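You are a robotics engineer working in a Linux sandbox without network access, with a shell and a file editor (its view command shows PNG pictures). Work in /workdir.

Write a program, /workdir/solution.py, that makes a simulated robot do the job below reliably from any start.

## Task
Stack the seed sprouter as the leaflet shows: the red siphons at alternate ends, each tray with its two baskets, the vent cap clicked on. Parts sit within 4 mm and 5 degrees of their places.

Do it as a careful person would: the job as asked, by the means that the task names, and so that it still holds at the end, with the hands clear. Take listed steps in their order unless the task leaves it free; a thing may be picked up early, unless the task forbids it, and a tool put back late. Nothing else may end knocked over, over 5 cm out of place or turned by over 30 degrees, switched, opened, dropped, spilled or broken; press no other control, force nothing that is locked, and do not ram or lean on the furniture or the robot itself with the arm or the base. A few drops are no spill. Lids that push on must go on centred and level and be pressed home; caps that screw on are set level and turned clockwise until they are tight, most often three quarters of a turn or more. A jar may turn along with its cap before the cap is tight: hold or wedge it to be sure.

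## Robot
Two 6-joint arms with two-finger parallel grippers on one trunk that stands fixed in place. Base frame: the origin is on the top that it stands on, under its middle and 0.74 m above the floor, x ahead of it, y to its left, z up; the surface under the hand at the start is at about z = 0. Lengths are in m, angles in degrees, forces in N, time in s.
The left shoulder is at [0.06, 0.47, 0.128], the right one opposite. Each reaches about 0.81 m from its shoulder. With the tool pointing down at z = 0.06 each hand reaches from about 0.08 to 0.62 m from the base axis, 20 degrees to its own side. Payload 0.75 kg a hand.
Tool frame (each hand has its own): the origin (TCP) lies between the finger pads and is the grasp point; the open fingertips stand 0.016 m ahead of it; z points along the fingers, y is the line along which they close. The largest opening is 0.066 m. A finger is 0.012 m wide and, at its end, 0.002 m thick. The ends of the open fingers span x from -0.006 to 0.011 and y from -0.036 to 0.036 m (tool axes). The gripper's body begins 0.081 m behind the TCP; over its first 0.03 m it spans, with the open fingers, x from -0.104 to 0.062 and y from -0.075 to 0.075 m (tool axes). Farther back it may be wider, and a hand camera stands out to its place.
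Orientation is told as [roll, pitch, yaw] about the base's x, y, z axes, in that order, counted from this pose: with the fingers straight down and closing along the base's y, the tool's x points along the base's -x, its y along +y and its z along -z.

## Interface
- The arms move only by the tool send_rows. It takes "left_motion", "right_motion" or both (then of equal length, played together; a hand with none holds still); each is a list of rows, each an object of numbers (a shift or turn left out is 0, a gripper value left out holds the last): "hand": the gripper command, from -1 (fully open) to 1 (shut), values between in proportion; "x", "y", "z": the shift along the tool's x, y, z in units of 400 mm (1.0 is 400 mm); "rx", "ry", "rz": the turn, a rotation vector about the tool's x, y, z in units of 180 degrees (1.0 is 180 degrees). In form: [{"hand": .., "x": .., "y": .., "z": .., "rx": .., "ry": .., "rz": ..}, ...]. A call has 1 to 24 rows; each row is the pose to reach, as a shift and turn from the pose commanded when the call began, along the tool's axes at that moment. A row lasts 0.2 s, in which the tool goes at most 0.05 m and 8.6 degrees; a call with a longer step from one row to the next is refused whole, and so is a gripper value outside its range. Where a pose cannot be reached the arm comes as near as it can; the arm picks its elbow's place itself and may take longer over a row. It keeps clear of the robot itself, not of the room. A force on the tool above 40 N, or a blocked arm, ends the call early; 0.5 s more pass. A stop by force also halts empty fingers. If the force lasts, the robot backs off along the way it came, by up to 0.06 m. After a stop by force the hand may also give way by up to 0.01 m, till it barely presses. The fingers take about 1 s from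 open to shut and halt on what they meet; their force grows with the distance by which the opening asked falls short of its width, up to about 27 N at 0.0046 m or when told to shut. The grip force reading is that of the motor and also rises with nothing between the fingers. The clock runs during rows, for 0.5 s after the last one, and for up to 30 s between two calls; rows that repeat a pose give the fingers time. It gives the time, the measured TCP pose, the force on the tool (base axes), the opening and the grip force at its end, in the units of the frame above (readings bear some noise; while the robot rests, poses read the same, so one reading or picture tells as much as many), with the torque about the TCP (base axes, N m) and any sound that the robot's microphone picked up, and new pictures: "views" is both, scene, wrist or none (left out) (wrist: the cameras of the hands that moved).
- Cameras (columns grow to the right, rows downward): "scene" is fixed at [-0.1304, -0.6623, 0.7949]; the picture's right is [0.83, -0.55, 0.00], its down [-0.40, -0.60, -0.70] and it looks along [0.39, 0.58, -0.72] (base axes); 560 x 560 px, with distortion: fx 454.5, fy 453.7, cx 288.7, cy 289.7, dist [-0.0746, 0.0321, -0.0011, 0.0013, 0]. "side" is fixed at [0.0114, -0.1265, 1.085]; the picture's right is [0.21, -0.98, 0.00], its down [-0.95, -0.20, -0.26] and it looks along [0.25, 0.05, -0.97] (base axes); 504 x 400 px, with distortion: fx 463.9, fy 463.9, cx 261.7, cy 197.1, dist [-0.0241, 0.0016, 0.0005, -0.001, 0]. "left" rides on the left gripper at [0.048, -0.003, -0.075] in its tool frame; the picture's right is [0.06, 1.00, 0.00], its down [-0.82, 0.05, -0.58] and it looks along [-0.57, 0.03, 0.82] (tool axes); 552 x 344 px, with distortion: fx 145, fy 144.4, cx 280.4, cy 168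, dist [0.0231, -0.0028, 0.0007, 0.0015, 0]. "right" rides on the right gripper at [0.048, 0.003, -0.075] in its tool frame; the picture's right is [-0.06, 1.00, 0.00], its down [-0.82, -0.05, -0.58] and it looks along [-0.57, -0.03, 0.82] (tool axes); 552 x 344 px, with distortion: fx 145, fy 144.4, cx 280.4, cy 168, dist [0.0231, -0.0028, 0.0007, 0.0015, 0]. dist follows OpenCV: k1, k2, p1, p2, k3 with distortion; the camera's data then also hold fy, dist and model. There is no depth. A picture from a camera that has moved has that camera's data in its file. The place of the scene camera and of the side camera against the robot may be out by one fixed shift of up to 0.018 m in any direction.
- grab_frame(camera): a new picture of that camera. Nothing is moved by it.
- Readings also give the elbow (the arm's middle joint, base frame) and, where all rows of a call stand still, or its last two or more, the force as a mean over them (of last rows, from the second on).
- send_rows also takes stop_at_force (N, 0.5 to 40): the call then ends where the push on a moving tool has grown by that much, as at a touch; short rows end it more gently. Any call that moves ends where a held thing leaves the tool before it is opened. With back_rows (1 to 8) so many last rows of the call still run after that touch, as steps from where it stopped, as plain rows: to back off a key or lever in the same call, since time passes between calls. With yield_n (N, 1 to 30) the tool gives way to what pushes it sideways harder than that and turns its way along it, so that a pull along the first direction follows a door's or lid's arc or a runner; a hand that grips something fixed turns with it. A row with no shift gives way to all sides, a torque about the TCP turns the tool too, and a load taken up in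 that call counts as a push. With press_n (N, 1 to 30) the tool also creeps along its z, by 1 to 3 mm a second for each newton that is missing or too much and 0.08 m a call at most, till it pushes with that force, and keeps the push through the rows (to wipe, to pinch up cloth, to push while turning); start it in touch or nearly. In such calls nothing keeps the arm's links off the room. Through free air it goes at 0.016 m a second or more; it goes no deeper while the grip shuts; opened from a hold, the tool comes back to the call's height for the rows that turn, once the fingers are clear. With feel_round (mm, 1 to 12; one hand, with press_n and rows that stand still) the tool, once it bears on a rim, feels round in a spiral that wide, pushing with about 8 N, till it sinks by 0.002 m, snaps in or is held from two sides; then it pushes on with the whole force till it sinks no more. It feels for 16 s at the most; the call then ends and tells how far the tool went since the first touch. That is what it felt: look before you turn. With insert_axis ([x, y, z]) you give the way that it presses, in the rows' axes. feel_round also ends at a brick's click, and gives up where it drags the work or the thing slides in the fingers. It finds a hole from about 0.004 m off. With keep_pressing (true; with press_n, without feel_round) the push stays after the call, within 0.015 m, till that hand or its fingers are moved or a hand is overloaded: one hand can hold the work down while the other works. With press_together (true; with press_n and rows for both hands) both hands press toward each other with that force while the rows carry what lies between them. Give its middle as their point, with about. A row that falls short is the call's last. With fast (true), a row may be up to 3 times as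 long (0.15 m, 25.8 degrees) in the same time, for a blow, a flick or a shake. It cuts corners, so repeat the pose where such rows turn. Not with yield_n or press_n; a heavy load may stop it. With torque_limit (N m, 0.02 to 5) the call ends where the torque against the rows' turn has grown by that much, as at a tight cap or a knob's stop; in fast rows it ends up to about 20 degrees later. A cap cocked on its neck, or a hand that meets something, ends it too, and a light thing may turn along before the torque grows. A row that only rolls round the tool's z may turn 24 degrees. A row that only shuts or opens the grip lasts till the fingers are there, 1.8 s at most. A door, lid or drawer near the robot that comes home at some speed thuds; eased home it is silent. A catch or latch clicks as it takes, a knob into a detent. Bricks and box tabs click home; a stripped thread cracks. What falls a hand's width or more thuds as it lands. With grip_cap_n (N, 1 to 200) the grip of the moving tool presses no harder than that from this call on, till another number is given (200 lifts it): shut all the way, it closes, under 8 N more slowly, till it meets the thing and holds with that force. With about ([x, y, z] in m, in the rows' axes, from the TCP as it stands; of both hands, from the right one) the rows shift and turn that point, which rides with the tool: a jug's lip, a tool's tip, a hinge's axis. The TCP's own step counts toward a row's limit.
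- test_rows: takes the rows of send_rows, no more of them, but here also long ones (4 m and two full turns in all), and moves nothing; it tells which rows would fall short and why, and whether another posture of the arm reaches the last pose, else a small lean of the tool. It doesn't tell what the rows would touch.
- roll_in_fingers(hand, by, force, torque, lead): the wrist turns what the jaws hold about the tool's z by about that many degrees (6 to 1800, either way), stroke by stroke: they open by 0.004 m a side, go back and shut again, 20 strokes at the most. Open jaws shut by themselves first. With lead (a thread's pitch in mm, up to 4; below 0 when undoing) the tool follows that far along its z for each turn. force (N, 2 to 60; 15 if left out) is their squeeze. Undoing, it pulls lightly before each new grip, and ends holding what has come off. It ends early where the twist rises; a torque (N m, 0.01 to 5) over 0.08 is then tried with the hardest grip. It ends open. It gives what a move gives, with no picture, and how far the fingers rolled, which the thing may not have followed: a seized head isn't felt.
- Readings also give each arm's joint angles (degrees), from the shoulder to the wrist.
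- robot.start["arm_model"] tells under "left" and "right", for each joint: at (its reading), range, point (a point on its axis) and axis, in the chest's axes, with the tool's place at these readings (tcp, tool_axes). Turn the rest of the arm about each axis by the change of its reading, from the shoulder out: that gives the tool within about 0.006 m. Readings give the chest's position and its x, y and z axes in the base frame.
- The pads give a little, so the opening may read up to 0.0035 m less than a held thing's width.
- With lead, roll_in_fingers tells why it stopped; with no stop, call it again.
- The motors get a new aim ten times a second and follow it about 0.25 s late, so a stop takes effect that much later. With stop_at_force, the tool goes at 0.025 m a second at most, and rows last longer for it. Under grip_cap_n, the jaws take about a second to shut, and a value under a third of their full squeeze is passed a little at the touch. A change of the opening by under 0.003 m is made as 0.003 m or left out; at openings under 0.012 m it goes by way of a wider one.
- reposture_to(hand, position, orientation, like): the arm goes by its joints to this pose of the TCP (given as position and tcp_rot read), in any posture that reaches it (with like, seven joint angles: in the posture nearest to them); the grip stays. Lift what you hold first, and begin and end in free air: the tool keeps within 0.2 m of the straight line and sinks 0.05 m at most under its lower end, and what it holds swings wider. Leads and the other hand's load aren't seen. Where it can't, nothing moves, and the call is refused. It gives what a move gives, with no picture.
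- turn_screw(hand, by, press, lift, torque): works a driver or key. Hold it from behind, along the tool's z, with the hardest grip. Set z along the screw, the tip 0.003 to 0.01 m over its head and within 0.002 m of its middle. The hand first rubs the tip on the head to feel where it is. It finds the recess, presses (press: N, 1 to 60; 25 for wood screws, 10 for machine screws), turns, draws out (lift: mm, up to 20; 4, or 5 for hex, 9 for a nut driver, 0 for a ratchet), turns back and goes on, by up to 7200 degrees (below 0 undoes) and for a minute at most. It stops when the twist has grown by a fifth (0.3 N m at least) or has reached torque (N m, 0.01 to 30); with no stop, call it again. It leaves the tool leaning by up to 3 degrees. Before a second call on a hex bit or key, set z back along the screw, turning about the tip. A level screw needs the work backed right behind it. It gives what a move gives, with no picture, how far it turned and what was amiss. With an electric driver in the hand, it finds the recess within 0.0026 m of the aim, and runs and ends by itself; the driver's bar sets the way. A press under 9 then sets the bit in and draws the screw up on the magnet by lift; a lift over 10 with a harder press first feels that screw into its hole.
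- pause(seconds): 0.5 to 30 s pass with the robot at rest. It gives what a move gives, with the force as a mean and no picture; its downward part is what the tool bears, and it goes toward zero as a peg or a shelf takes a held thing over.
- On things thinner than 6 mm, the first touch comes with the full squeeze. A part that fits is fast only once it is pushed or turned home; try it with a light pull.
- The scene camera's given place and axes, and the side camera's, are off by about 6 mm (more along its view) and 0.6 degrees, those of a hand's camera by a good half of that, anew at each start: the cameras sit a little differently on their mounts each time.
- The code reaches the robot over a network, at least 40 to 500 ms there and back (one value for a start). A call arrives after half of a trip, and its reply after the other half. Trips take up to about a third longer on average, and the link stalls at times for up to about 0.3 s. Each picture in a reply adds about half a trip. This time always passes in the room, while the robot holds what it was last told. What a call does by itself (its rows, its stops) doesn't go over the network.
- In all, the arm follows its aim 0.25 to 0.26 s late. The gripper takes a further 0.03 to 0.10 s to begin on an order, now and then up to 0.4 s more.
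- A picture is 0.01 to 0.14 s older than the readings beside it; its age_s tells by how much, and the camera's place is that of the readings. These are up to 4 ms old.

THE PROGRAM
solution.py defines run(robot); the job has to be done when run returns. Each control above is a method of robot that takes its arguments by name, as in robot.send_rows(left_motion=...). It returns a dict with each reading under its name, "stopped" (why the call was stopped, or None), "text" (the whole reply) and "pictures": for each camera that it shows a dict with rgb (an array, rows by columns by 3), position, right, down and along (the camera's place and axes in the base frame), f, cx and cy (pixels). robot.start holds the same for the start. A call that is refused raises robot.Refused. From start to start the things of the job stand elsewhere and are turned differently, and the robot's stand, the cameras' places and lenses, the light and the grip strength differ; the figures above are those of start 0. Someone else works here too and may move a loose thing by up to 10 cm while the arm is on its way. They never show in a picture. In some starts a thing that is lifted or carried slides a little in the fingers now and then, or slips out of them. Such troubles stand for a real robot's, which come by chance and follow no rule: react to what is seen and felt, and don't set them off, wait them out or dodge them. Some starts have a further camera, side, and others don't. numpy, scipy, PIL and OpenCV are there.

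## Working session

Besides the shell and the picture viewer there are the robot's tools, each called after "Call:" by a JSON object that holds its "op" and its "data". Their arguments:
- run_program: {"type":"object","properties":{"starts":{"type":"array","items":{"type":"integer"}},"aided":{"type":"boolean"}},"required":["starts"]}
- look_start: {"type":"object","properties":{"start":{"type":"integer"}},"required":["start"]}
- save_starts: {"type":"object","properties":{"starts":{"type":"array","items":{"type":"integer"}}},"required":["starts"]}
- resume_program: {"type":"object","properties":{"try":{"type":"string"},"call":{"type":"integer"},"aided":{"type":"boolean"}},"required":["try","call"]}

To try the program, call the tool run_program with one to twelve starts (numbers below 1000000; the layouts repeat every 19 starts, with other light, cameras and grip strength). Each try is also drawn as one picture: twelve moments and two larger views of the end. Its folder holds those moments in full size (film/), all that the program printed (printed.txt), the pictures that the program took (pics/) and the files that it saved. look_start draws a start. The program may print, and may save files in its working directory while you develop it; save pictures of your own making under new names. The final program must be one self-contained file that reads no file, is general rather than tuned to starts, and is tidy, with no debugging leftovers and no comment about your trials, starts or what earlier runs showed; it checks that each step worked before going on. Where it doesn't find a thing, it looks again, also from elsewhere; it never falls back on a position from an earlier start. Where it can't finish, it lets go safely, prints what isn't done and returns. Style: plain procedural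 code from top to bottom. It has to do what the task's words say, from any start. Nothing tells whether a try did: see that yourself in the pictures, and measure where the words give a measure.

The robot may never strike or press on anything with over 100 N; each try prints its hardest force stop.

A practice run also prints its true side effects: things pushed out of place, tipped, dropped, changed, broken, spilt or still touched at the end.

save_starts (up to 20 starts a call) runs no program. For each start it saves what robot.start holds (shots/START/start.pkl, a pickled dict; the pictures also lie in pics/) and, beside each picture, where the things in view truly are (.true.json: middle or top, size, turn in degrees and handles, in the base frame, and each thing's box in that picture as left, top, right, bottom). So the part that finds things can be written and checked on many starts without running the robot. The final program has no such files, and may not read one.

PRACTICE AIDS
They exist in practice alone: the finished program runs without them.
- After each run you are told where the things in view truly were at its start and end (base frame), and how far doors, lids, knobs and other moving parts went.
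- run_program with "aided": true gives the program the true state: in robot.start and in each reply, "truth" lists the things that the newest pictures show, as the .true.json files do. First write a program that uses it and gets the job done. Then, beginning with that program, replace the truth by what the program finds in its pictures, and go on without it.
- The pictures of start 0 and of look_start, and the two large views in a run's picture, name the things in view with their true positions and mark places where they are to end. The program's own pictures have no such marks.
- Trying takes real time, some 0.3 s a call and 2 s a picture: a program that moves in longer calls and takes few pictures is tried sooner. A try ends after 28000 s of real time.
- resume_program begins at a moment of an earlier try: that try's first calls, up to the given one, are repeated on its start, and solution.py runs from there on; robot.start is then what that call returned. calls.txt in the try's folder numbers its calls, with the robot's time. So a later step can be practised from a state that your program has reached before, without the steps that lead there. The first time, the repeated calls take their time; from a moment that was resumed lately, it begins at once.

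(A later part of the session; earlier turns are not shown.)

```bash
cd /workdir && cat src/p4*.py src/p5*.py
```

```text
# ---------------------------------------------------------------- finding things

def new_thing(kind, T, sort=None, channel="pale"):
    body = BODIES[kind]
    return dict(kind=kind, sort=sort, channel=channel, T=T, hand=None, shape=SHAPES.get(kind),
                body=body, radius=norm(body["corners"] - body["middle"], axis=1).max(),
                seen=0, missed=0, stub_votes=0.0, placed=False, base=TABLE, inside=None, tried=[])


def forget(thing):
    THINGS[:] = [other for other in THINGS if other is not thing]


def on_plane(view, image, xs, ys, z):
    """The image as it lies on a level plane, and where it is in free view."""
    grid = np.stack(np.meshgrid(xs, ys, [z], indexing="ij"), -1)[:, :, 0]
    points = apply(inv(camera_frames(view)[-1]), grid)
    uv = pixels(view, points)
    free = (sample(view["free"], uv, cv2.BORDER_CONSTANT) > 0.99) & (points[..., 2] > 0.02)
    return sample(image, uv), free


def edge_maps(view, channel, xs, ys, z, slack):
    """For 24 directions, how well an edge that faces that way shows near each cell of a plane."""
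    image, free = on_plane(view, view["channels"][channel], xs, ys, z)
    gx, gy = cv2.Sobel(image, -1, 0, 1, scale=1 / 8), cv2.Sobel(image, -1, 1, 0, scale=1 / 8)
    size = np.sqrt(gx * gx + gy * gy + 3.0 ** 2)
    maps = []
    for a in np.arange(24) * np.pi / 12:
        facing = np.maximum(-(gx * np.float32(np.cos(a)) + gy * np.float32(np.sin(a))) / size, 0)
        near = cv2.dilate(facing * facing * facing * free, np.ones((slack, slack)))
        maps.append(np.where(free, near, np.float32(np.nan)))
    return np.array(maps)


def candidates(view, sort, level):
    """The most likely poses of a sort of part that stands on a level plane."""
    kind, _, channel, _ = SORTS[sort]
    rings = np.array(OUTLINES[kind]) * MM + Z * level
    if kind in ROUND:
        facing, along, yaws = np.arange(12) * np.pi / 6, 0, [0.0]
    else:
        facing, along = np.repeat(np.arange(4) * np.pi / 2, 6), np.tile(np.linspace(-0.75, 0.75, 6), 4)
        yaws = np.arange(0, 180, 6) * DEG
    unit = np.array([np.cos(facing) - along * np.sin(facing), np.sin(facing) + along * np.cos(facing)])
    cell, cells, border = 2.5 * MM, 170, 48
    eye = camera_frames(view)[-1][:3, 3]
    xs, ys = (eye[k] + np.arange(-cells, cells + 1) * cell for k in (0, 1))
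    maps = [edge_maps(view, channel, xs, ys, z, 5 if length > 0.1 else 3) for length, _, z in rings]
    inside, free = on_plane(view, view["channels"][channel], xs, ys, (level + rings[0, 2]) / 2)
    likely = cv2.dilate(inside * free, np.ones((7, 7))) > (100 if channel == "pale" else 10)
    stride = 1 if kind in ROUND else 2
    i, j = np.array(np.nonzero(likely[border:-border:stride, border:-border:stride])) * stride + border
    found = []
    for yaw in yaws:
        angle, edges, outward = facing + yaw, [], []
        for (length, width, z), edge_map in zip(rings, maps):
            offsets = upright(0, 0, 0, yaw)[:2, :2] @ (unit * [[length], [width]]) / 2 / cell
            I, J = np.round(offsets)[:, None].astype(int) + np.array([i, j])[:, :, None]
            edges.append(edge_map[np.round(angle * 12 / np.pi).astype(int) % 24, I, J])
            outward.append(((I - cells) * np.cos(angle) + (J - cells) * np.sin(angle)) / (eye[2] - z))
        edge = np.where(outward[0] > outward[1], *edges)
        score = np.nan_to_num(edge, nan=0.25).mean(1) * (np.isnan(edge).mean(1) < 0.45)
        found += [(score[k], xs[i[k]], ys[j[k]], yaw) for k in np.nonzero(score > 0.4)[0]]
    best = []
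    for _, x, y, yaw in sorted(found, reverse=True):
        if len(best) < 6 and all(np.hypot(x - T[0, 3], y - T[1, 3]) > 15 * MM for T in best):
            best.append(upright(x, y, level, yaw))
    return best


def tint(view, T, points):
    uv = pixels(view, apply(T, points))
    colours = sample(view["rgb"], uv[sample(view["free"], uv, cv2.BORDER_CONSTANT) > 0.99])
    if len(colours) < 6:
        return np.full(2, np.nan)
    r, g, b = np.median(colours, axis=0)
    return np.array([r - g, (r + g) / 2 - b]) * 3 / (r + g + b + 1)


def looks_right(view, thing, T):
    """Whether the colours in and around the outline at T are those of the part on the mat."""
    points, _, normal = silhouette(thing["shape"], inv(T)[:3, 3], thing["radius"] / 8)
    middle = thing["shape"][0]["middle"]
    within = tint(view, T, middle + (points - middle) * (0.92 if thing["kind"] == "basket" else 0.6))
    own = SORTS[thing["sort"]][3]
    return (norm(within - own) < 0.15 + 0.5 * norm(own)
            and norm(tint(view, T, points + normal * 8 * MM)) < 0.3)


def overlap(a, b):
    """Whether the middle of one thing stands within the other."""
    for outer, inner in ((a, b), (b, a)):
        point = apply(inv(world_pose(outer)) @ world_pose(inner), inner["body"]["middle"])
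        if distance(outer["body"], point) < 4 * MM:
            return True
    return False


def discover(view, sort, level=0.0, inside=None):
    """Gives the parts of a sort that the view shows and that are not yet known."""
    kind, _, channel, _ = SORTS[sort]
    found = []
    for T in candidates(view, sort, level):
        thing = new_thing(kind, T, sort, channel)
        thing.update(doubt=spread(3, 0.05, 0.02, 3), inside=inside)
        if any(overlap(thing, other) for other in THINGS if other is not inside):
            continue
        for fit in fit_outlines(view, [thing])[0]:
            relative = fit["T"] @ pose(fit["shift"][:3], fit["shift"][3:6])
            if fit["support"] > 0.68 and fit["share"] > 0.55 and looks_right(view, thing, relative):
                add_node(thing, T, spread(100, 0.05, 0.02, 60))
                jacobian = predict(view, thing)[1][[0, 1, 5]]
                narrow_filter(jacobian, np.diag([4 * MM, 4 * MM, 4 * DEG]) ** 2)
                THINGS.append(thing)
                found.append(thing)
    return found


def turn_about(thing):
    half_turn = upright(0, 0, 0, np.pi)
    thing["T"] = thing["T"] @ half_turn
    FILTER["cov"][thing["at"]] = adjoint(half_turn) @ FILTER["cov"][thing["at"]]
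    FILTER["cov"][:, thing["at"]] = FILTER["cov"][:, thing["at"]] @ adjoint(half_turn).T


def vote_on_stub(view, tray):
    """Turns a tray about if the black hole of its stub shows at the other end."""
    T = predict(view, tray)[0]
    holes = np.mgrid[-3:3.1, -3:3.1, 0:1].reshape(3, -1).T * MM
    for end in (1, -1):
        centres = holes + STUB * (end, 1, 1)
        uv = pixels(view, apply(T, centres[:, None] + np.vstack([0 * X, disc(9, 0)])))
        if sample(view["free"], uv, cv2.BORDER_CONSTANT).min() > 0.99:
            pale = sample(view["channels"]["pale"], uv)
            dark = (1 - pale[:, 0] / np.percentile(pale[:, 1:], 30, axis=1)).max()
            tray["stub_votes"] += end * (min(dark, 0.3) - 0.08)
    if tray["stub_votes"] < 0:
        tray["stub_votes"] *= -1
        turn_about(tray)


def track(view):
    """Refines everything that is near, and counts what was and what was not seen."""
    near = [thing for thing in THINGS if thing["shape"] and thing["hand"] in (None, view["arm"])
            and norm(predict(view, thing)[0][:3, 3]) < 0.45]
    for thing in THINGS:
        thing["fit"] = None
    for fit in observe(view, near):
        thing = fit["thing"]
        thing["fit"] = fit
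        if fit["support"] > SEEN:
            thing["seen"] += 1
            if thing["kind"] == "tray" and thing["hand"] is None and not thing["placed"]:
                vote_on_stub(view, thing)
        elif fit["support"] < 0.35 and fit["share"] > 0.5:
            thing["missed"] += 1


def of_sort(sort):
    return [thing for thing in THINGS if thing["sort"] == sort]


def merit(thing):
    """How much speaks for a thing being there."""
    return thing["seen"] - 2 * thing["missed"]


def study(views, sorts):
    """Goes through the views, finds the parts of these sorts, and keeps the best of each."""
    for thing in THINGS:
        thing.update(seen=0, missed=0, stub_votes=0.0)
    for view in views:
        open_view(view)
        track(view)
        wanted = [sort for sort in sorts if sum(merit(thing) > 2 for thing in of_sort(sort)) < SORTS[sort][1]]
        if sum((discover(view, sort) for sort in wanted), []):
            track(view)
        for thing in list(THINGS):
            if thing["missed"] > thing["seen"]:
                forget(thing)
    for sort in sorts:
        for rank, thing in enumerate(sorted(of_sort(sort), key=merit, reverse=True)):
            if rank >= SORTS[sort][1] or merit(thing) < 1:
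                forget(thing)


def find_leaflet(views):
    """The leaflet's foot is a straight edge with the mat in front of it, and it has two ends."""
    cell = 5 * MM
    xs, ys = np.arange(0.3, 0.75, cell), np.arange(-0.7, 0.7, cell)
    total, weight = np.zeros((2, len(xs), len(ys)), np.float32)
    for view in views:
        pale, free = on_plane(view, view["channels"]["pale"], xs, ys, 0.0)
        behind, before = np.roll(pale, -1, 0), np.roll(pale, 1, 0)
        free &= np.roll(free, -1, 0) & np.roll(free, 1, 0)
        total += free * np.clip(np.log((behind + 1) / (before + 1)) / 0.4, 0, 1)
        weight += free
    edge = total / (weight + 0.5)
    best = (0, 0, 0, 0)
    for slant in np.arange(-20, 21) * DEG:
        kernel = np.zeros((41, 121), np.float32)
        for s in range(-56, 57):
            kernel[20 - round(s * np.sin(slant)), 60 + round(s * np.cos(slant))] += 1 if abs(s) <= 42 else -1
        score = cv2.filter2D(edge, -1, kernel / 85, borderType=cv2.BORDER_CONSTANT)
        i, j = np.unravel_index(score.argmax(), score.shape)
        best = max(best, (score[i, j], xs[i], ys[j], slant))
    score, x, y, slant = best
    if score > 0.3:
        THINGS.append(new_thing("leaflet", upright(x, y, 0, slant - np.pi / 2) @ pose(Y * 96.5 * MM)))
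    return score


# ---------------------------------------------------------------- moving among the things

def block(xs, ys, zs, step=15):
    """Points on the faces of a box, from measures in mm."""
    axes = [np.linspace(low, high, 2 + int((high - low) / step)) for low, high in (xs, ys, zs)]
    grid = np.stack(np.meshgrid(*axes), -1).reshape(-1, 3)
    return grid[((grid == grid.min(0)) | (grid == grid.max(0))).any(1)] * MM


HAND = np.vstack([block((-32, 32), (-73, 73), (-113, -81)), block((34, 62), (-15, 15), (-110, -66)),
                  block((-108, -40), (-26, 26), (-155, -98)),
                  block((-40, 40), (-35, 35), (-230, -115), 30)])
FOCUS = pose(np.array([3, 0, 28]) * MM)


def finger_points(width):
    pieces = finger_pieces(width)
    slopes = [np.linspace(piece[:4], piece[4:8], 9).reshape(-1, 3) for piece in pieces[::3]]
    return np.vstack(pieces + slopes)


def load_points(thing, in_tool):
    corners = thing["body"]["corners"]
    return apply(in_tool, block(*np.c_[corners.min(0), corners.max(0)] / MM, 12))


def in_hand(arm):
    """The pose of the held thing in the tool's frame."""
    return inv(tool_pose(arm)) @ world_pose(arm["held"])


def things_near(points, margin):
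    """The standing things that may lie within margin of the points."""
    things = [thing for thing in THINGS if thing["hand"] is None]
    middles = np.array([thing["T"][:3, :3] @ thing["body"]["middle"] + thing["T"][:3, 3] for thing in things])
    beyond = np.maximum(np.maximum(points.min(0) - middles, middles - points.max(0)), 0)
    return [thing for thing, far in zip(things, norm(beyond, axis=1)) if far < thing["radius"] + margin]


def gap_to(thing, points):
    return distance(thing["body"], apply(inv(thing["T"]), points)).min()


def clearance(arm, q, points, near=()):
    """The least gap, up to 30 mm, between the things and the arm with these points of its fingers and load.

    The points may come close to the things in near, and dip into the first of them if it is a tray.
    """
    frames = chain(arm, q)
    body, points = apply(frames[-1], HAND), apply(frames[-1], points)
    forearm = np.linspace(frames[3][:3, 3], frames[5][:3, 3], 8)
    gaps = [30 * MM, body[:, 2].min(), points[:, 2].min() + 25 * MM * bool(near)]
    gaps += [gap_to(thing, forearm) - 40 * MM for thing in things_near(forearm, 70 * MM) if thing["kind"] != "turret"]
    gaps += [gap_to(thing, body) for thing in things_near(body, 30 * MM)]
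    gaps += [gap_to(thing, points) for thing in things_near(points, 30 * MM)
             if not any(thing is other for other in near)]
    if near and near[0]["kind"] == "tray":
        local = apply(inv(near[0]["T"]), points)
        within = (np.array([85, 43]) * MM - abs(local[:, :2])).min(1)
        gaps.append(np.maximum(local[:, 2] - 46 * MM, within).min() + 4 * MM)
    return min(gaps)


def within_reach(arm, T):
    """The pose, drawn in towards the shoulder if it is too far out for the elbow or the wrist."""
    inward = (arm["shoulder"] - T[:3, 3] + arm["lengths"][2] * T[:3, 2]) * (1, 1, 0)
    for _ in range(40):
        q = true_joints(arm, T, 1)
        if q[2] > 17 * DEG and q[4] < 119 * DEG:
            break
        T = pose(inward * 5 * MM / norm(inward)) @ T
    return T


def levelled(T, in_tool):
    """The tool pose T, turned about the held thing so that this stands upright."""
    held = T @ in_tool
    return upright(*held[:3, 3], yaw_of(held)) @ inv(in_tool)


def route(arm, start, goal, points, in_tool=None):
    """The lowest free way between two sets of joints, as a list of joints; None if there is none."""
    count = 2 + rows_needed(arm, start, goal, 25 * MM, 10 * DEG)
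    tools = [chain(arm, q)[-1] for q in np.linspace(start, goal, count)]
    if in_tool is not None:
        tools[1:-1] = [levelled(T, in_tool) for T in tools[1:-1]]
    ends = [(chain(arm, q)[-1][:3, 3], clearance(arm, q, points)) for q in (start, goal)]
    low = min(place[2] for place, _ in ends)
    for height in np.r_[0, np.arange(low + 0.02, 0.36, 0.02)]:
        rise, fall = ([raised(T, lift) for lift in np.arange(0.02, height - T[2, 3], 0.02)]
                      for T in (tools[0], tools[-1]))
        path = [start]
        for T in rise + [raised(T, max(height - T[2, 3], 0)) for T in tools] + fall[::-1]:
            q = joints_for(arm, within_reach(arm, T), 2)
            needed = min([25 * MM] + [gap - 3 * MM + 0.2 * norm(T[:3, 3] - place) for place, gap in ends])
            if q is None or abs(q - path[-1]).max() > 40 * DEG or clearance(arm, q, points) < needed:
                break
            path.append(q)
        else:
            return [q for q in path if min(abs(q - start).max(), abs(q - goal).max()) > 1.5 * DEG] + [goal]
    return None


def detour(arm, start, goal, points, in_tool):
    """A way round: by a pose beside one of its ends, or else by the arm's place of rest."""
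    ends = [chain(arm, q)[-1] for q in (goal, start)]
    shifts = [pose((far * np.cos(a), far * np.sin(a), far / 2))
              for far in (0.06, 0.12) for a in np.array([1, 2, 0, -1, 3, -2]) * arm["side"] * np.pi / 4]
    for via in [joints_for(arm, shift @ T) for shift in shifts for T in ends] + [rest_joints(arm)]:
        if via is not None and clearance(arm, via, points) > 20 * MM:
            there = route(arm, start, via, points, in_tool)
            onward = there and route(arm, via, goal, points, in_tool)
            if onward:
                return there + onward
    return None


def rest_joints(arm):
    return joints_for(arm, hand_at(0.22, arm["side"] * 0.43, 0.24, -arm["side"] * 20 * DEG))


def hand_at(x, y, z, yaw, pitch=0.0):
    T = upright(x, y, z, yaw) @ pose(turn=-Y * pitch)
    T[:3, :3] = T[:3, :3] @ DOWN
    return T


def travel(robot, arm, goal):
    """Takes the arm to the joints goal, over whatever is in the way. The other arm makes room."""
    for other in ARMS.values():
        if other is not arm and not other["resting"]:
            rest(robot, other)
    arm["resting"] = False
    move_freely(robot, arm, goal)


def rest(robot, arm):
    move_freely(robot, arm, rest_joints(arm))
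    arm["resting"] = True


def carried_points(arm):
    """Points of the fingers and of what they hold, in the tool's frame."""
    load = [load_points(arm["held"], in_hand(arm))] if arm["held"] else []
    return np.vstack([finger_points(arm["width"])] + load)


def way_to(arm, goal):
    points, in_tool = carried_points(arm), in_hand(arm) if arm["held"] else None
    return route(arm, arm["q"], goal, points, in_tool) or detour(arm, arm["q"], goal, points, in_tool)


def move_freely(robot, arm, goal):
    if not arm["synced"]:
        reposture(robot, arm, arm["q"])
    path = way_to(arm, goal)
    if path is None:
        raise Trouble(f"the {arm['name']} arm has no free way")
    follow(robot, arm, path)


def miss(arm, q, T):
    """How far the point ahead of the fingers is from where T has it, as a twist in base axes."""
    now, goal = chain(arm, q)[-1] @ FOCUS, T @ FOCUS
    return np.r_[goal[:3, 3] - now[:3, 3], twist(goal @ inv(now))[3:]]


def closest_joints(arm, q, T, free):
    """Brings the tool as near to T as the free joints can; a little tilt is cheap."""
    weights = 1 / np.array([0.15 * MM, 0.15 * MM, 1 * MM, 1 * DEG, 1 * DEG, 0.2 * DEG])
    q = q.copy()
    for _ in range(3):
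        frames = chain(arm, q)
        point = (frames[-1] @ FOCUS)[:3, 3]
        axes = np.array([frame[:3, :3] @ axis for frame, axis in zip(frames[1:], AXES)])
        levers = point - np.array([frame[:3, 3] for frame in frames[1:7]])
        jacobian = np.c_[np.cross(axes, levers), axes].T[:, free]
        q[free] += np.linalg.lstsq(jacobian * weights[:, None], miss(arm, q, T) * weights, rcond=None)[0]
    return q


JERK = np.array([0.15, 0.25, 0.35, 0.11, 0.13, 0.25]) * DEG
BACK = np.array([0, 0, 0, 0.7, 0.9, 0.7]) * DEG


def settle(robot, arm, T, slack=1.0):
    """Brings the tool exactly to T. The joints move in small jerks, so this takes a few tries."""
    for attempt in range(12):
        free = abs(closest_joints(arm, arm["q"], T, np.ones(6, bool)) - arm["q"]) > JERK * slack
        free[3:] = True
        change = closest_joints(arm, arm["q"], T, free) - arm["q"]
        change *= abs(change) > JERK * slack * (1 + 0.05 * attempt)
        if not change.any():
            return
        run_up = np.sign(change) * np.maximum(BACK - abs(change), 0)
        follow(robot, arm, [arm["q"] - run_up] * bool(run_up.any()) + [arm["q"] + change], 10 * MM)


def glide(robot, arm, T, step=10 * MM, learn=True):
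    """Moves the tool straight to T. Joints that would hardly move are left as they are."""
    start = tool_pose(arm)
    shift, turn = twist(inv(start) @ T).reshape(2, 3)
    free = abs(reach(arm, within_reach(arm, T)) - arm["q"]) > JERK
    free[3:] = True
    path = [arm["q"]]
    for s in np.linspace(0, 1, 2 + int(norm(shift) / step))[1:]:
        path.append(closest_joints(arm, path[-1], within_reach(arm, start @ pose(shift * s, turn * s)), free))
    follow(robot, arm, path[1:], step * 1.1, learn)


def swung(arm, T, lift):
    """The pose from which the shoulder alone brings the tool down by lift to T."""
    q = reach(arm, T)
    q[1] -= lift / norm((T @ FOCUS)[:2, 3] - arm["shoulder"][:2])
    return chain(arm, q)[-1]


def dip(robot, arm, T):
    """Lowers the tool to the height of T by the shoulder alone, so that it cannot stray."""
    q = arm["q"].copy()
    q[1] -= miss(arm, q, T)[2] / norm((T @ FOCUS)[:2, 3] - arm["shoulder"][:2])
    follow(robot, arm, [q], 3 * MM, learn=False)


def press_home(robot, arm):
    """Pushes down by the shoulder, harder and harder until a catch snaps, and eases off again."""
    light = arm["order"]
    while not arm["snapped"] and arm["push"] < 24 and arm["order"][1] < light[1] + 7 * DEG:
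        send(robot, arm, [arm["order"] + np.eye(6)[1] * 0.6 * DEG] * 2)
    send(robot, arm, list(np.linspace(arm["order"], light, 5)))
```

```bash
cd /workdir && cat src/p6*.py src/p7*.py
```

```text
# ---------------------------------------------------------------- choosing a grip

# The leaflet's steps: each sort of part, and its seat on the uppermost tier of the stack.
STEPS = [step for level, colour in enumerate(("green", "orange", "purple")) for step in (
    ("tray", upright(0, 0, 41 * MM, np.pi) if level else upright(0, 0, 47 * MM)),
    (colour + " basket", upright(-56.5 * MM, 0, 9 * MM)),
    (colour + " basket", upright(7 * MM, 0, 9 * MM)),
    ("siphon", upright(STUB[0], 0, 9 * MM)))]
STEPS += [("lid", upright(0, 0, 41 * MM)), ("vent cap", upright(0, 0, 10 * MM))]
TIERS = ("dish", "tray", "lid")
TABLE = dict(kind="table", T=np.eye(4))

# For each kind: the point that the pads take (the divider of a tray, the tab of a basket, the
# knob of the lid) in mm, the turns that leave the thing the same in degrees, and its grips.
# A grip is the hand's turn on the thing, the thickness held, the opening to come with, a cost.
GRIPS = {
    "tray": ((-25, 0, 23), (0,), [(90, 5.5, 28, 0), (-90, 5.5, 28, 0)]),
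    "basket": ((0, 0, 23), (0, 180), [(90, 7, 26, 0), (0, 21, 38, 4)]),
    "siphon": ((0, 0, 18), range(0, 360, 15), [(0, 19, 34, 0)]),
    "lid": ((0, 0, 19), (0, 180), [(turn, 22, 44, 0) for turn in range(0, 180, 30)]),
    "cap": ((0, 0, 13), range(0, 360, 15), [(0, 32, 50, 0)]),
}
PAD = pose(np.array([3, 0, 8]) * MM)
HOVER = 60 * MM


def stacked():
    return [thing for thing in THINGS if thing["placed"]]


def tiers():
    return sorted((thing for thing in stacked() if thing["kind"] in TIERS), key=lambda thing: thing["T"][2, 3])


def loose(sort):
    return [thing for thing in of_sort(sort) if not thing["placed"]]


def hover(arm, T):
    return within_reach(arm, raised(T, HOVER))


def is_inside(thing, base):
    return base["kind"] == "tray" and thing["kind"] not in TIERS


def depth_of(thing, base):
    """How far the fingers have to go straight down to a thing that is on base."""
    return 45 * MM if is_inside(thing, base) else 22 * MM


def stance_cost(arm, T, points, near, depth):
    """What speaks against the tool going straight down by depth to T; inf if it cannot."""
    cost = 0
    for tool in (raised(T, depth), T, hover(arm, T)):
        q = joints_for(arm, tool, 1)
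        if q is None or room_in_joints(q) < 5 * DEG:
            return np.inf
        gap = clearance(arm, q, points, near)
        if gap < 5 * MM:
            return np.inf
        cost = max(cost, (max(25 * MM - gap, 0) / (10 * MM)) ** 2
                   + (max(25 * DEG - room_in_joints(q), 0) / (15 * DEG)) ** 2)
    return cost


def best_turn(arm, thing, T, base, grip, opening):
    """The cost and the turn of the best way to stand at a thing that is at T, on base."""
    near = [thing] if base is TABLE else [base, thing] + stacked()
    fingers, depth = finger_points(opening), depth_of(thing, base)
    best = (np.inf, 0)
    for turn in GRIPS[thing["kind"]][1]:
        if best[0] > 0:
            tool = T @ upright(0, 0, 0, turn * DEG) @ grip
            best = min(best, (stance_cost(arm, tool, fingers, near, depth), turn * DEG))
    return best


def best_plan(thing, start, base, seat, limit=np.inf):
    """The best way to take a thing from start to its seat on base, if one costs less than limit."""
    point, _, grips = GRIPS[thing["kind"]]
    origin = thing["base"] if start is thing["T"] else TABLE
    plan = None
    for pitch in np.array([0, 8, -8, 16, -16, 24, -24, 32, -32, 40, -40, 48, -48]) * DEG:
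        for spin, thickness, opening, grip_cost in grips:
            grip = hand_at(*np.array(point) * MM, spin * DEG, pitch) @ inv(PAD)
            for arm in ARMS.values():
                key = (arm["name"], spin, pitch)
                cost = grip_cost + (pitch / (16 * DEG)) ** 2
                cost += sum(4 * (key[0] == old[0]) + 4 * (key == old) for old in thing["tried"])
                if cost >= limit:
                    continue
                pick_cost, a = best_turn(arm, thing, start, origin, grip, opening * MM)
                if cost + pick_cost >= limit:
                    continue
                place_cost, b = best_turn(arm, thing, base["T"] @ seat, base, grip, opening * MM)
                if cost + pick_cost + place_cost < limit:
                    limit = cost + pick_cost + place_cost
                    plan = dict(arm=arm, thing=thing, grip=upright(0, 0, 0, a) @ grip, base=base,
                                seat=seat @ upright(0, 0, 0, b - a), thickness=thickness * MM,
                                opening=opening * MM, cost=limit, key=key, nudge=np.zeros(3))
    return plan


def free_spots(thing):
    """Upright poses on the mat with room around them, the handiest first."""
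    here = world_pose(thing)
    points = load_points(thing, np.eye(4))
    grid = np.mgrid[0.1:0.47:0.03, -0.42:0.43:0.03].reshape(2, -1).T
    way = norm(grid - here[:2, 3], axis=1) + 2 * np.maximum(0.25 - norm(grid - tiers()[0]["T"][:2, 3], axis=1), 0)
    for x, y in grid[np.argsort(way)]:
        for turn in (0,) if thing["kind"] in ROUND else (0, 45, -45, 90):
            spot = upright(x, y, 0, yaw_of(here) + turn * DEG)
            if all(distance(other["body"], apply(inv(other["T"]) @ spot, points)).min() > 18 * MM
                   for other in THINGS if other is not thing and other["hand"] is None):
                yield spot


def grown_stack(step):
    """The tiers that will have been added to the stack when this step's turn comes."""
    tower = tiers()
    for sort, seat in [(sort, seat) for sort, seat in STEPS[:step] if sort in TIERS][len(tower) - 1:]:
        tower.append(dict(new_thing(sort, tower[-1]["T"] @ seat), placed=True))
    return tower[len(tiers()):]


def plan_step(thing, start, step, limit=np.inf):
    """The best way from start to the seat of a step, with the stack as high as it will be by then."""
    added = grown_stack(step)
    THINGS.extend(added)
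    plan = best_plan(thing, start, tiers()[-1], STEPS[step][1], limit)
    for tier in added:
        forget(tier)
    return plan


def plan_relay(thing, step, limit):
    """The best way to a free spot from which a thing can be stacked, if both cost less than limit."""
    least = 0
    if thing["base"] is TABLE:
        least = cost_of(best_plan(thing, thing["T"], TABLE, thing["T"], limit)) / 2
    best = None
    for count, spot in enumerate(free_spots(thing)):
        if limit < least + 2 + count / 8:
            break
        onward = plan_step(thing, spot, step, limit - least)
        plan = onward and best_plan(thing, thing["T"], TABLE, spot, limit - onward["cost"])
        if plan:
            best, limit = plan, plan["cost"] + onward["cost"]
    return best


def cost_of(plan):
    return plan["cost"] if plan else 35


def choose(thing, step):
    """The plan for a thing: straight to its seat, or to a handier spot if that is much easier."""
    plan = plan_step(thing, thing["T"], step)
    if cost_of(plan) > 10:
        plan = plan_relay(thing, step, cost_of(plan) - 4) or plan
    return plan


def assign(sort, first):
    """Pairs the steps from first on that need a sort of part with the parts that suit them best."""
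    steps = [step for step in range(first, len(STEPS)) if STEPS[step][0] == sort][:len(loose(sort))]
    if len(loose(sort)) < 2:
        return list(zip(steps, loose(sort)))
    costs = [[cost_of(plan_step(thing, thing["T"], step)) for thing in loose(sort)] for step in steps]
    return [(steps[i], loose(sort)[j]) for i, j in zip(*linear_sum_assignment(costs))]


# ---------------------------------------------------------------- looking around

# Places of the left hand from which the table is surveyed: x, y, z, yaw and pitch.
SURVEY = [(0.33, 0.30, 0.21, 0, 25), (0.33, 0.10, 0.21, 15, 25), (0.34, 0.10, 0.20, 0, -5),
          (0.30, 0.12, 0.17, -40, 5), (0.27, 0.16, 0.17, -90, 5), (0.14, 0.17, 0.21, -130, 0),
          (0.17, 0.20, 0.23, -60, -10), (0.15, 0.20, 0.23, 0, 0), (0.26, 0.20, 0.19, 70, 0)]
LAST_SEEN = {}


def take_view(robot, arm):
    return make_view(arm, robot.grab_frame(camera=arm["name"])["pictures"][arm["name"]])


def survey(robot):
    """Maps the table from both hands, which also calibrates the arms."""
    views = []
    for arm in ARMS.values():
        reposture(robot, arm, rest_joints(arm))
    for arm in ARMS.values():
        for x, y, z, yaw, pitch in SURVEY:
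            T = hand_at(x, arm["side"] * y, z, arm["side"] * yaw * DEG, pitch * DEG)
            follow(robot, arm, [reach(arm, T)])
            views.append(take_view(robot, arm))
        follow(robot, arm, [rest_joints(arm)])
        arm["resting"] = True
    study(views, [sort for sort in SORTS if SORTS[sort][2] != "pale"])
    find_leaflet(views)
    FILTER["cov"] *= 2
    study(views, list(SORTS))
    THINGS.extend([new_thing("foot", np.eye(4)), new_thing("pole", np.eye(4))])
    THINGS.extend(new_thing("turret", upright(*arm["shoulder"][:2])) for arm in ARMS.values())


def look(robot, arm):
    view = take_view(robot, arm)
    if arm["held"]:
        allow_for_slide(view, arm["held"])
    track(view)
    return view


def allow_for_slide(view, held):
    """Lets the filter move the held thing between the pads if the picture shows that it has slid."""
    loosen_node(held, spread(0.1, 0.1, 0.1, 0.1))
    steady = FILTER["cov"].copy()
    loosen_grip(view["arm"], 3, 5)
    for fit in fit_outlines(view, [held])[0]:
        moved = (fit["motion"][:, :6] @ fit["shift"][:6])[fit["clear"]]
        if fit["support"] > SEEN and np.sqrt(np.mean(moved ** 2)) > 1.3:
            return
    FILTER["cov"] = steady


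def loosen_grip(arm, slide, swing):
    """The held thing may have slid along the pads and swung between them, by so many mm and degrees."""
    at_pads = adjoint(inv(in_hand(arm)) @ PAD)
    play = np.r_[np.array([0.6, 0.1, 1]) * slide * MM, np.array([0.15, 1, 0.15]) * swing * DEG]
    loosen_node(arm["held"], at_pads @ np.diag(play ** 2) @ at_pads.T)


def in_sight(thing):
    return bool(thing["fit"]) and thing["fit"]["support"] > SEEN


def is_gone(thing):
    return bool(thing["fit"]) and thing["fit"]["support"] < 0.4


def lose(thing):
    LAST_SEEN[thing["sort"]] = world_pose(thing)[:3, 3] * (1, 1, 0)
    forget(thing)


def loosen_stack(across, yaw):
    """The stack may have slid on the mat as a whole."""
    motion = np.zeros((len(FILTER["cov"]), 6))
    for thing in stacked():
        motion[thing["at"]] = adjoint(inv(thing["T"]) @ tiers()[0]["T"])
    FILTER["cov"] += motion @ spread(across, 0, 0, yaw) @ motion.T


def lookouts(place):
    """Arms and joints from which a place on the table can be seen."""
    for turn in (0, 60, -60):
        for arm in sorted(ARMS.values(), key=lambda arm: norm(place - arm["shoulder"])):
            bearing = np.arctan2(*(place - arm["shoulder"])[1::-1]) + turn * DEG
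            for height in (0.12, 0.18, 0.24):
                T = within_reach(arm, upright(*place, bearing) @ hand_at(-0.08, 0, height, 0, 12 * DEG))
                q = joints_for(arm, T)
                if (q is not None and norm(T[:2, 3] - place[:2]) < 0.25
                        and clearance(arm, q, carried_points(arm)) > 25 * MM):
                    yield arm, q
                    break


def search(robot, sort, count):
    """Looks from more places until so many loose parts of a sort are known."""
    known = [thing["T"][:3, 3] for thing in loose(sort)] + [0.3 * X]
    near = LAST_SEEN.get(sort, known[0])
    places = np.mgrid[0.1:0.62:0.17, -0.4:0.41:0.2, 0:1].reshape(3, -1).T
    for k, place in enumerate([near] + sorted(places, key=lambda place: norm(place - near))):
        for _, (arm, q) in zip(range(1 if k else 4), lookouts(place)):
            if len(loose(sort)) >= count:
                return
            if way_to(arm, q):
                travel(robot, arm, q)
                view = look(robot, arm)
                if discover(view, sort):
                    track(view)
```

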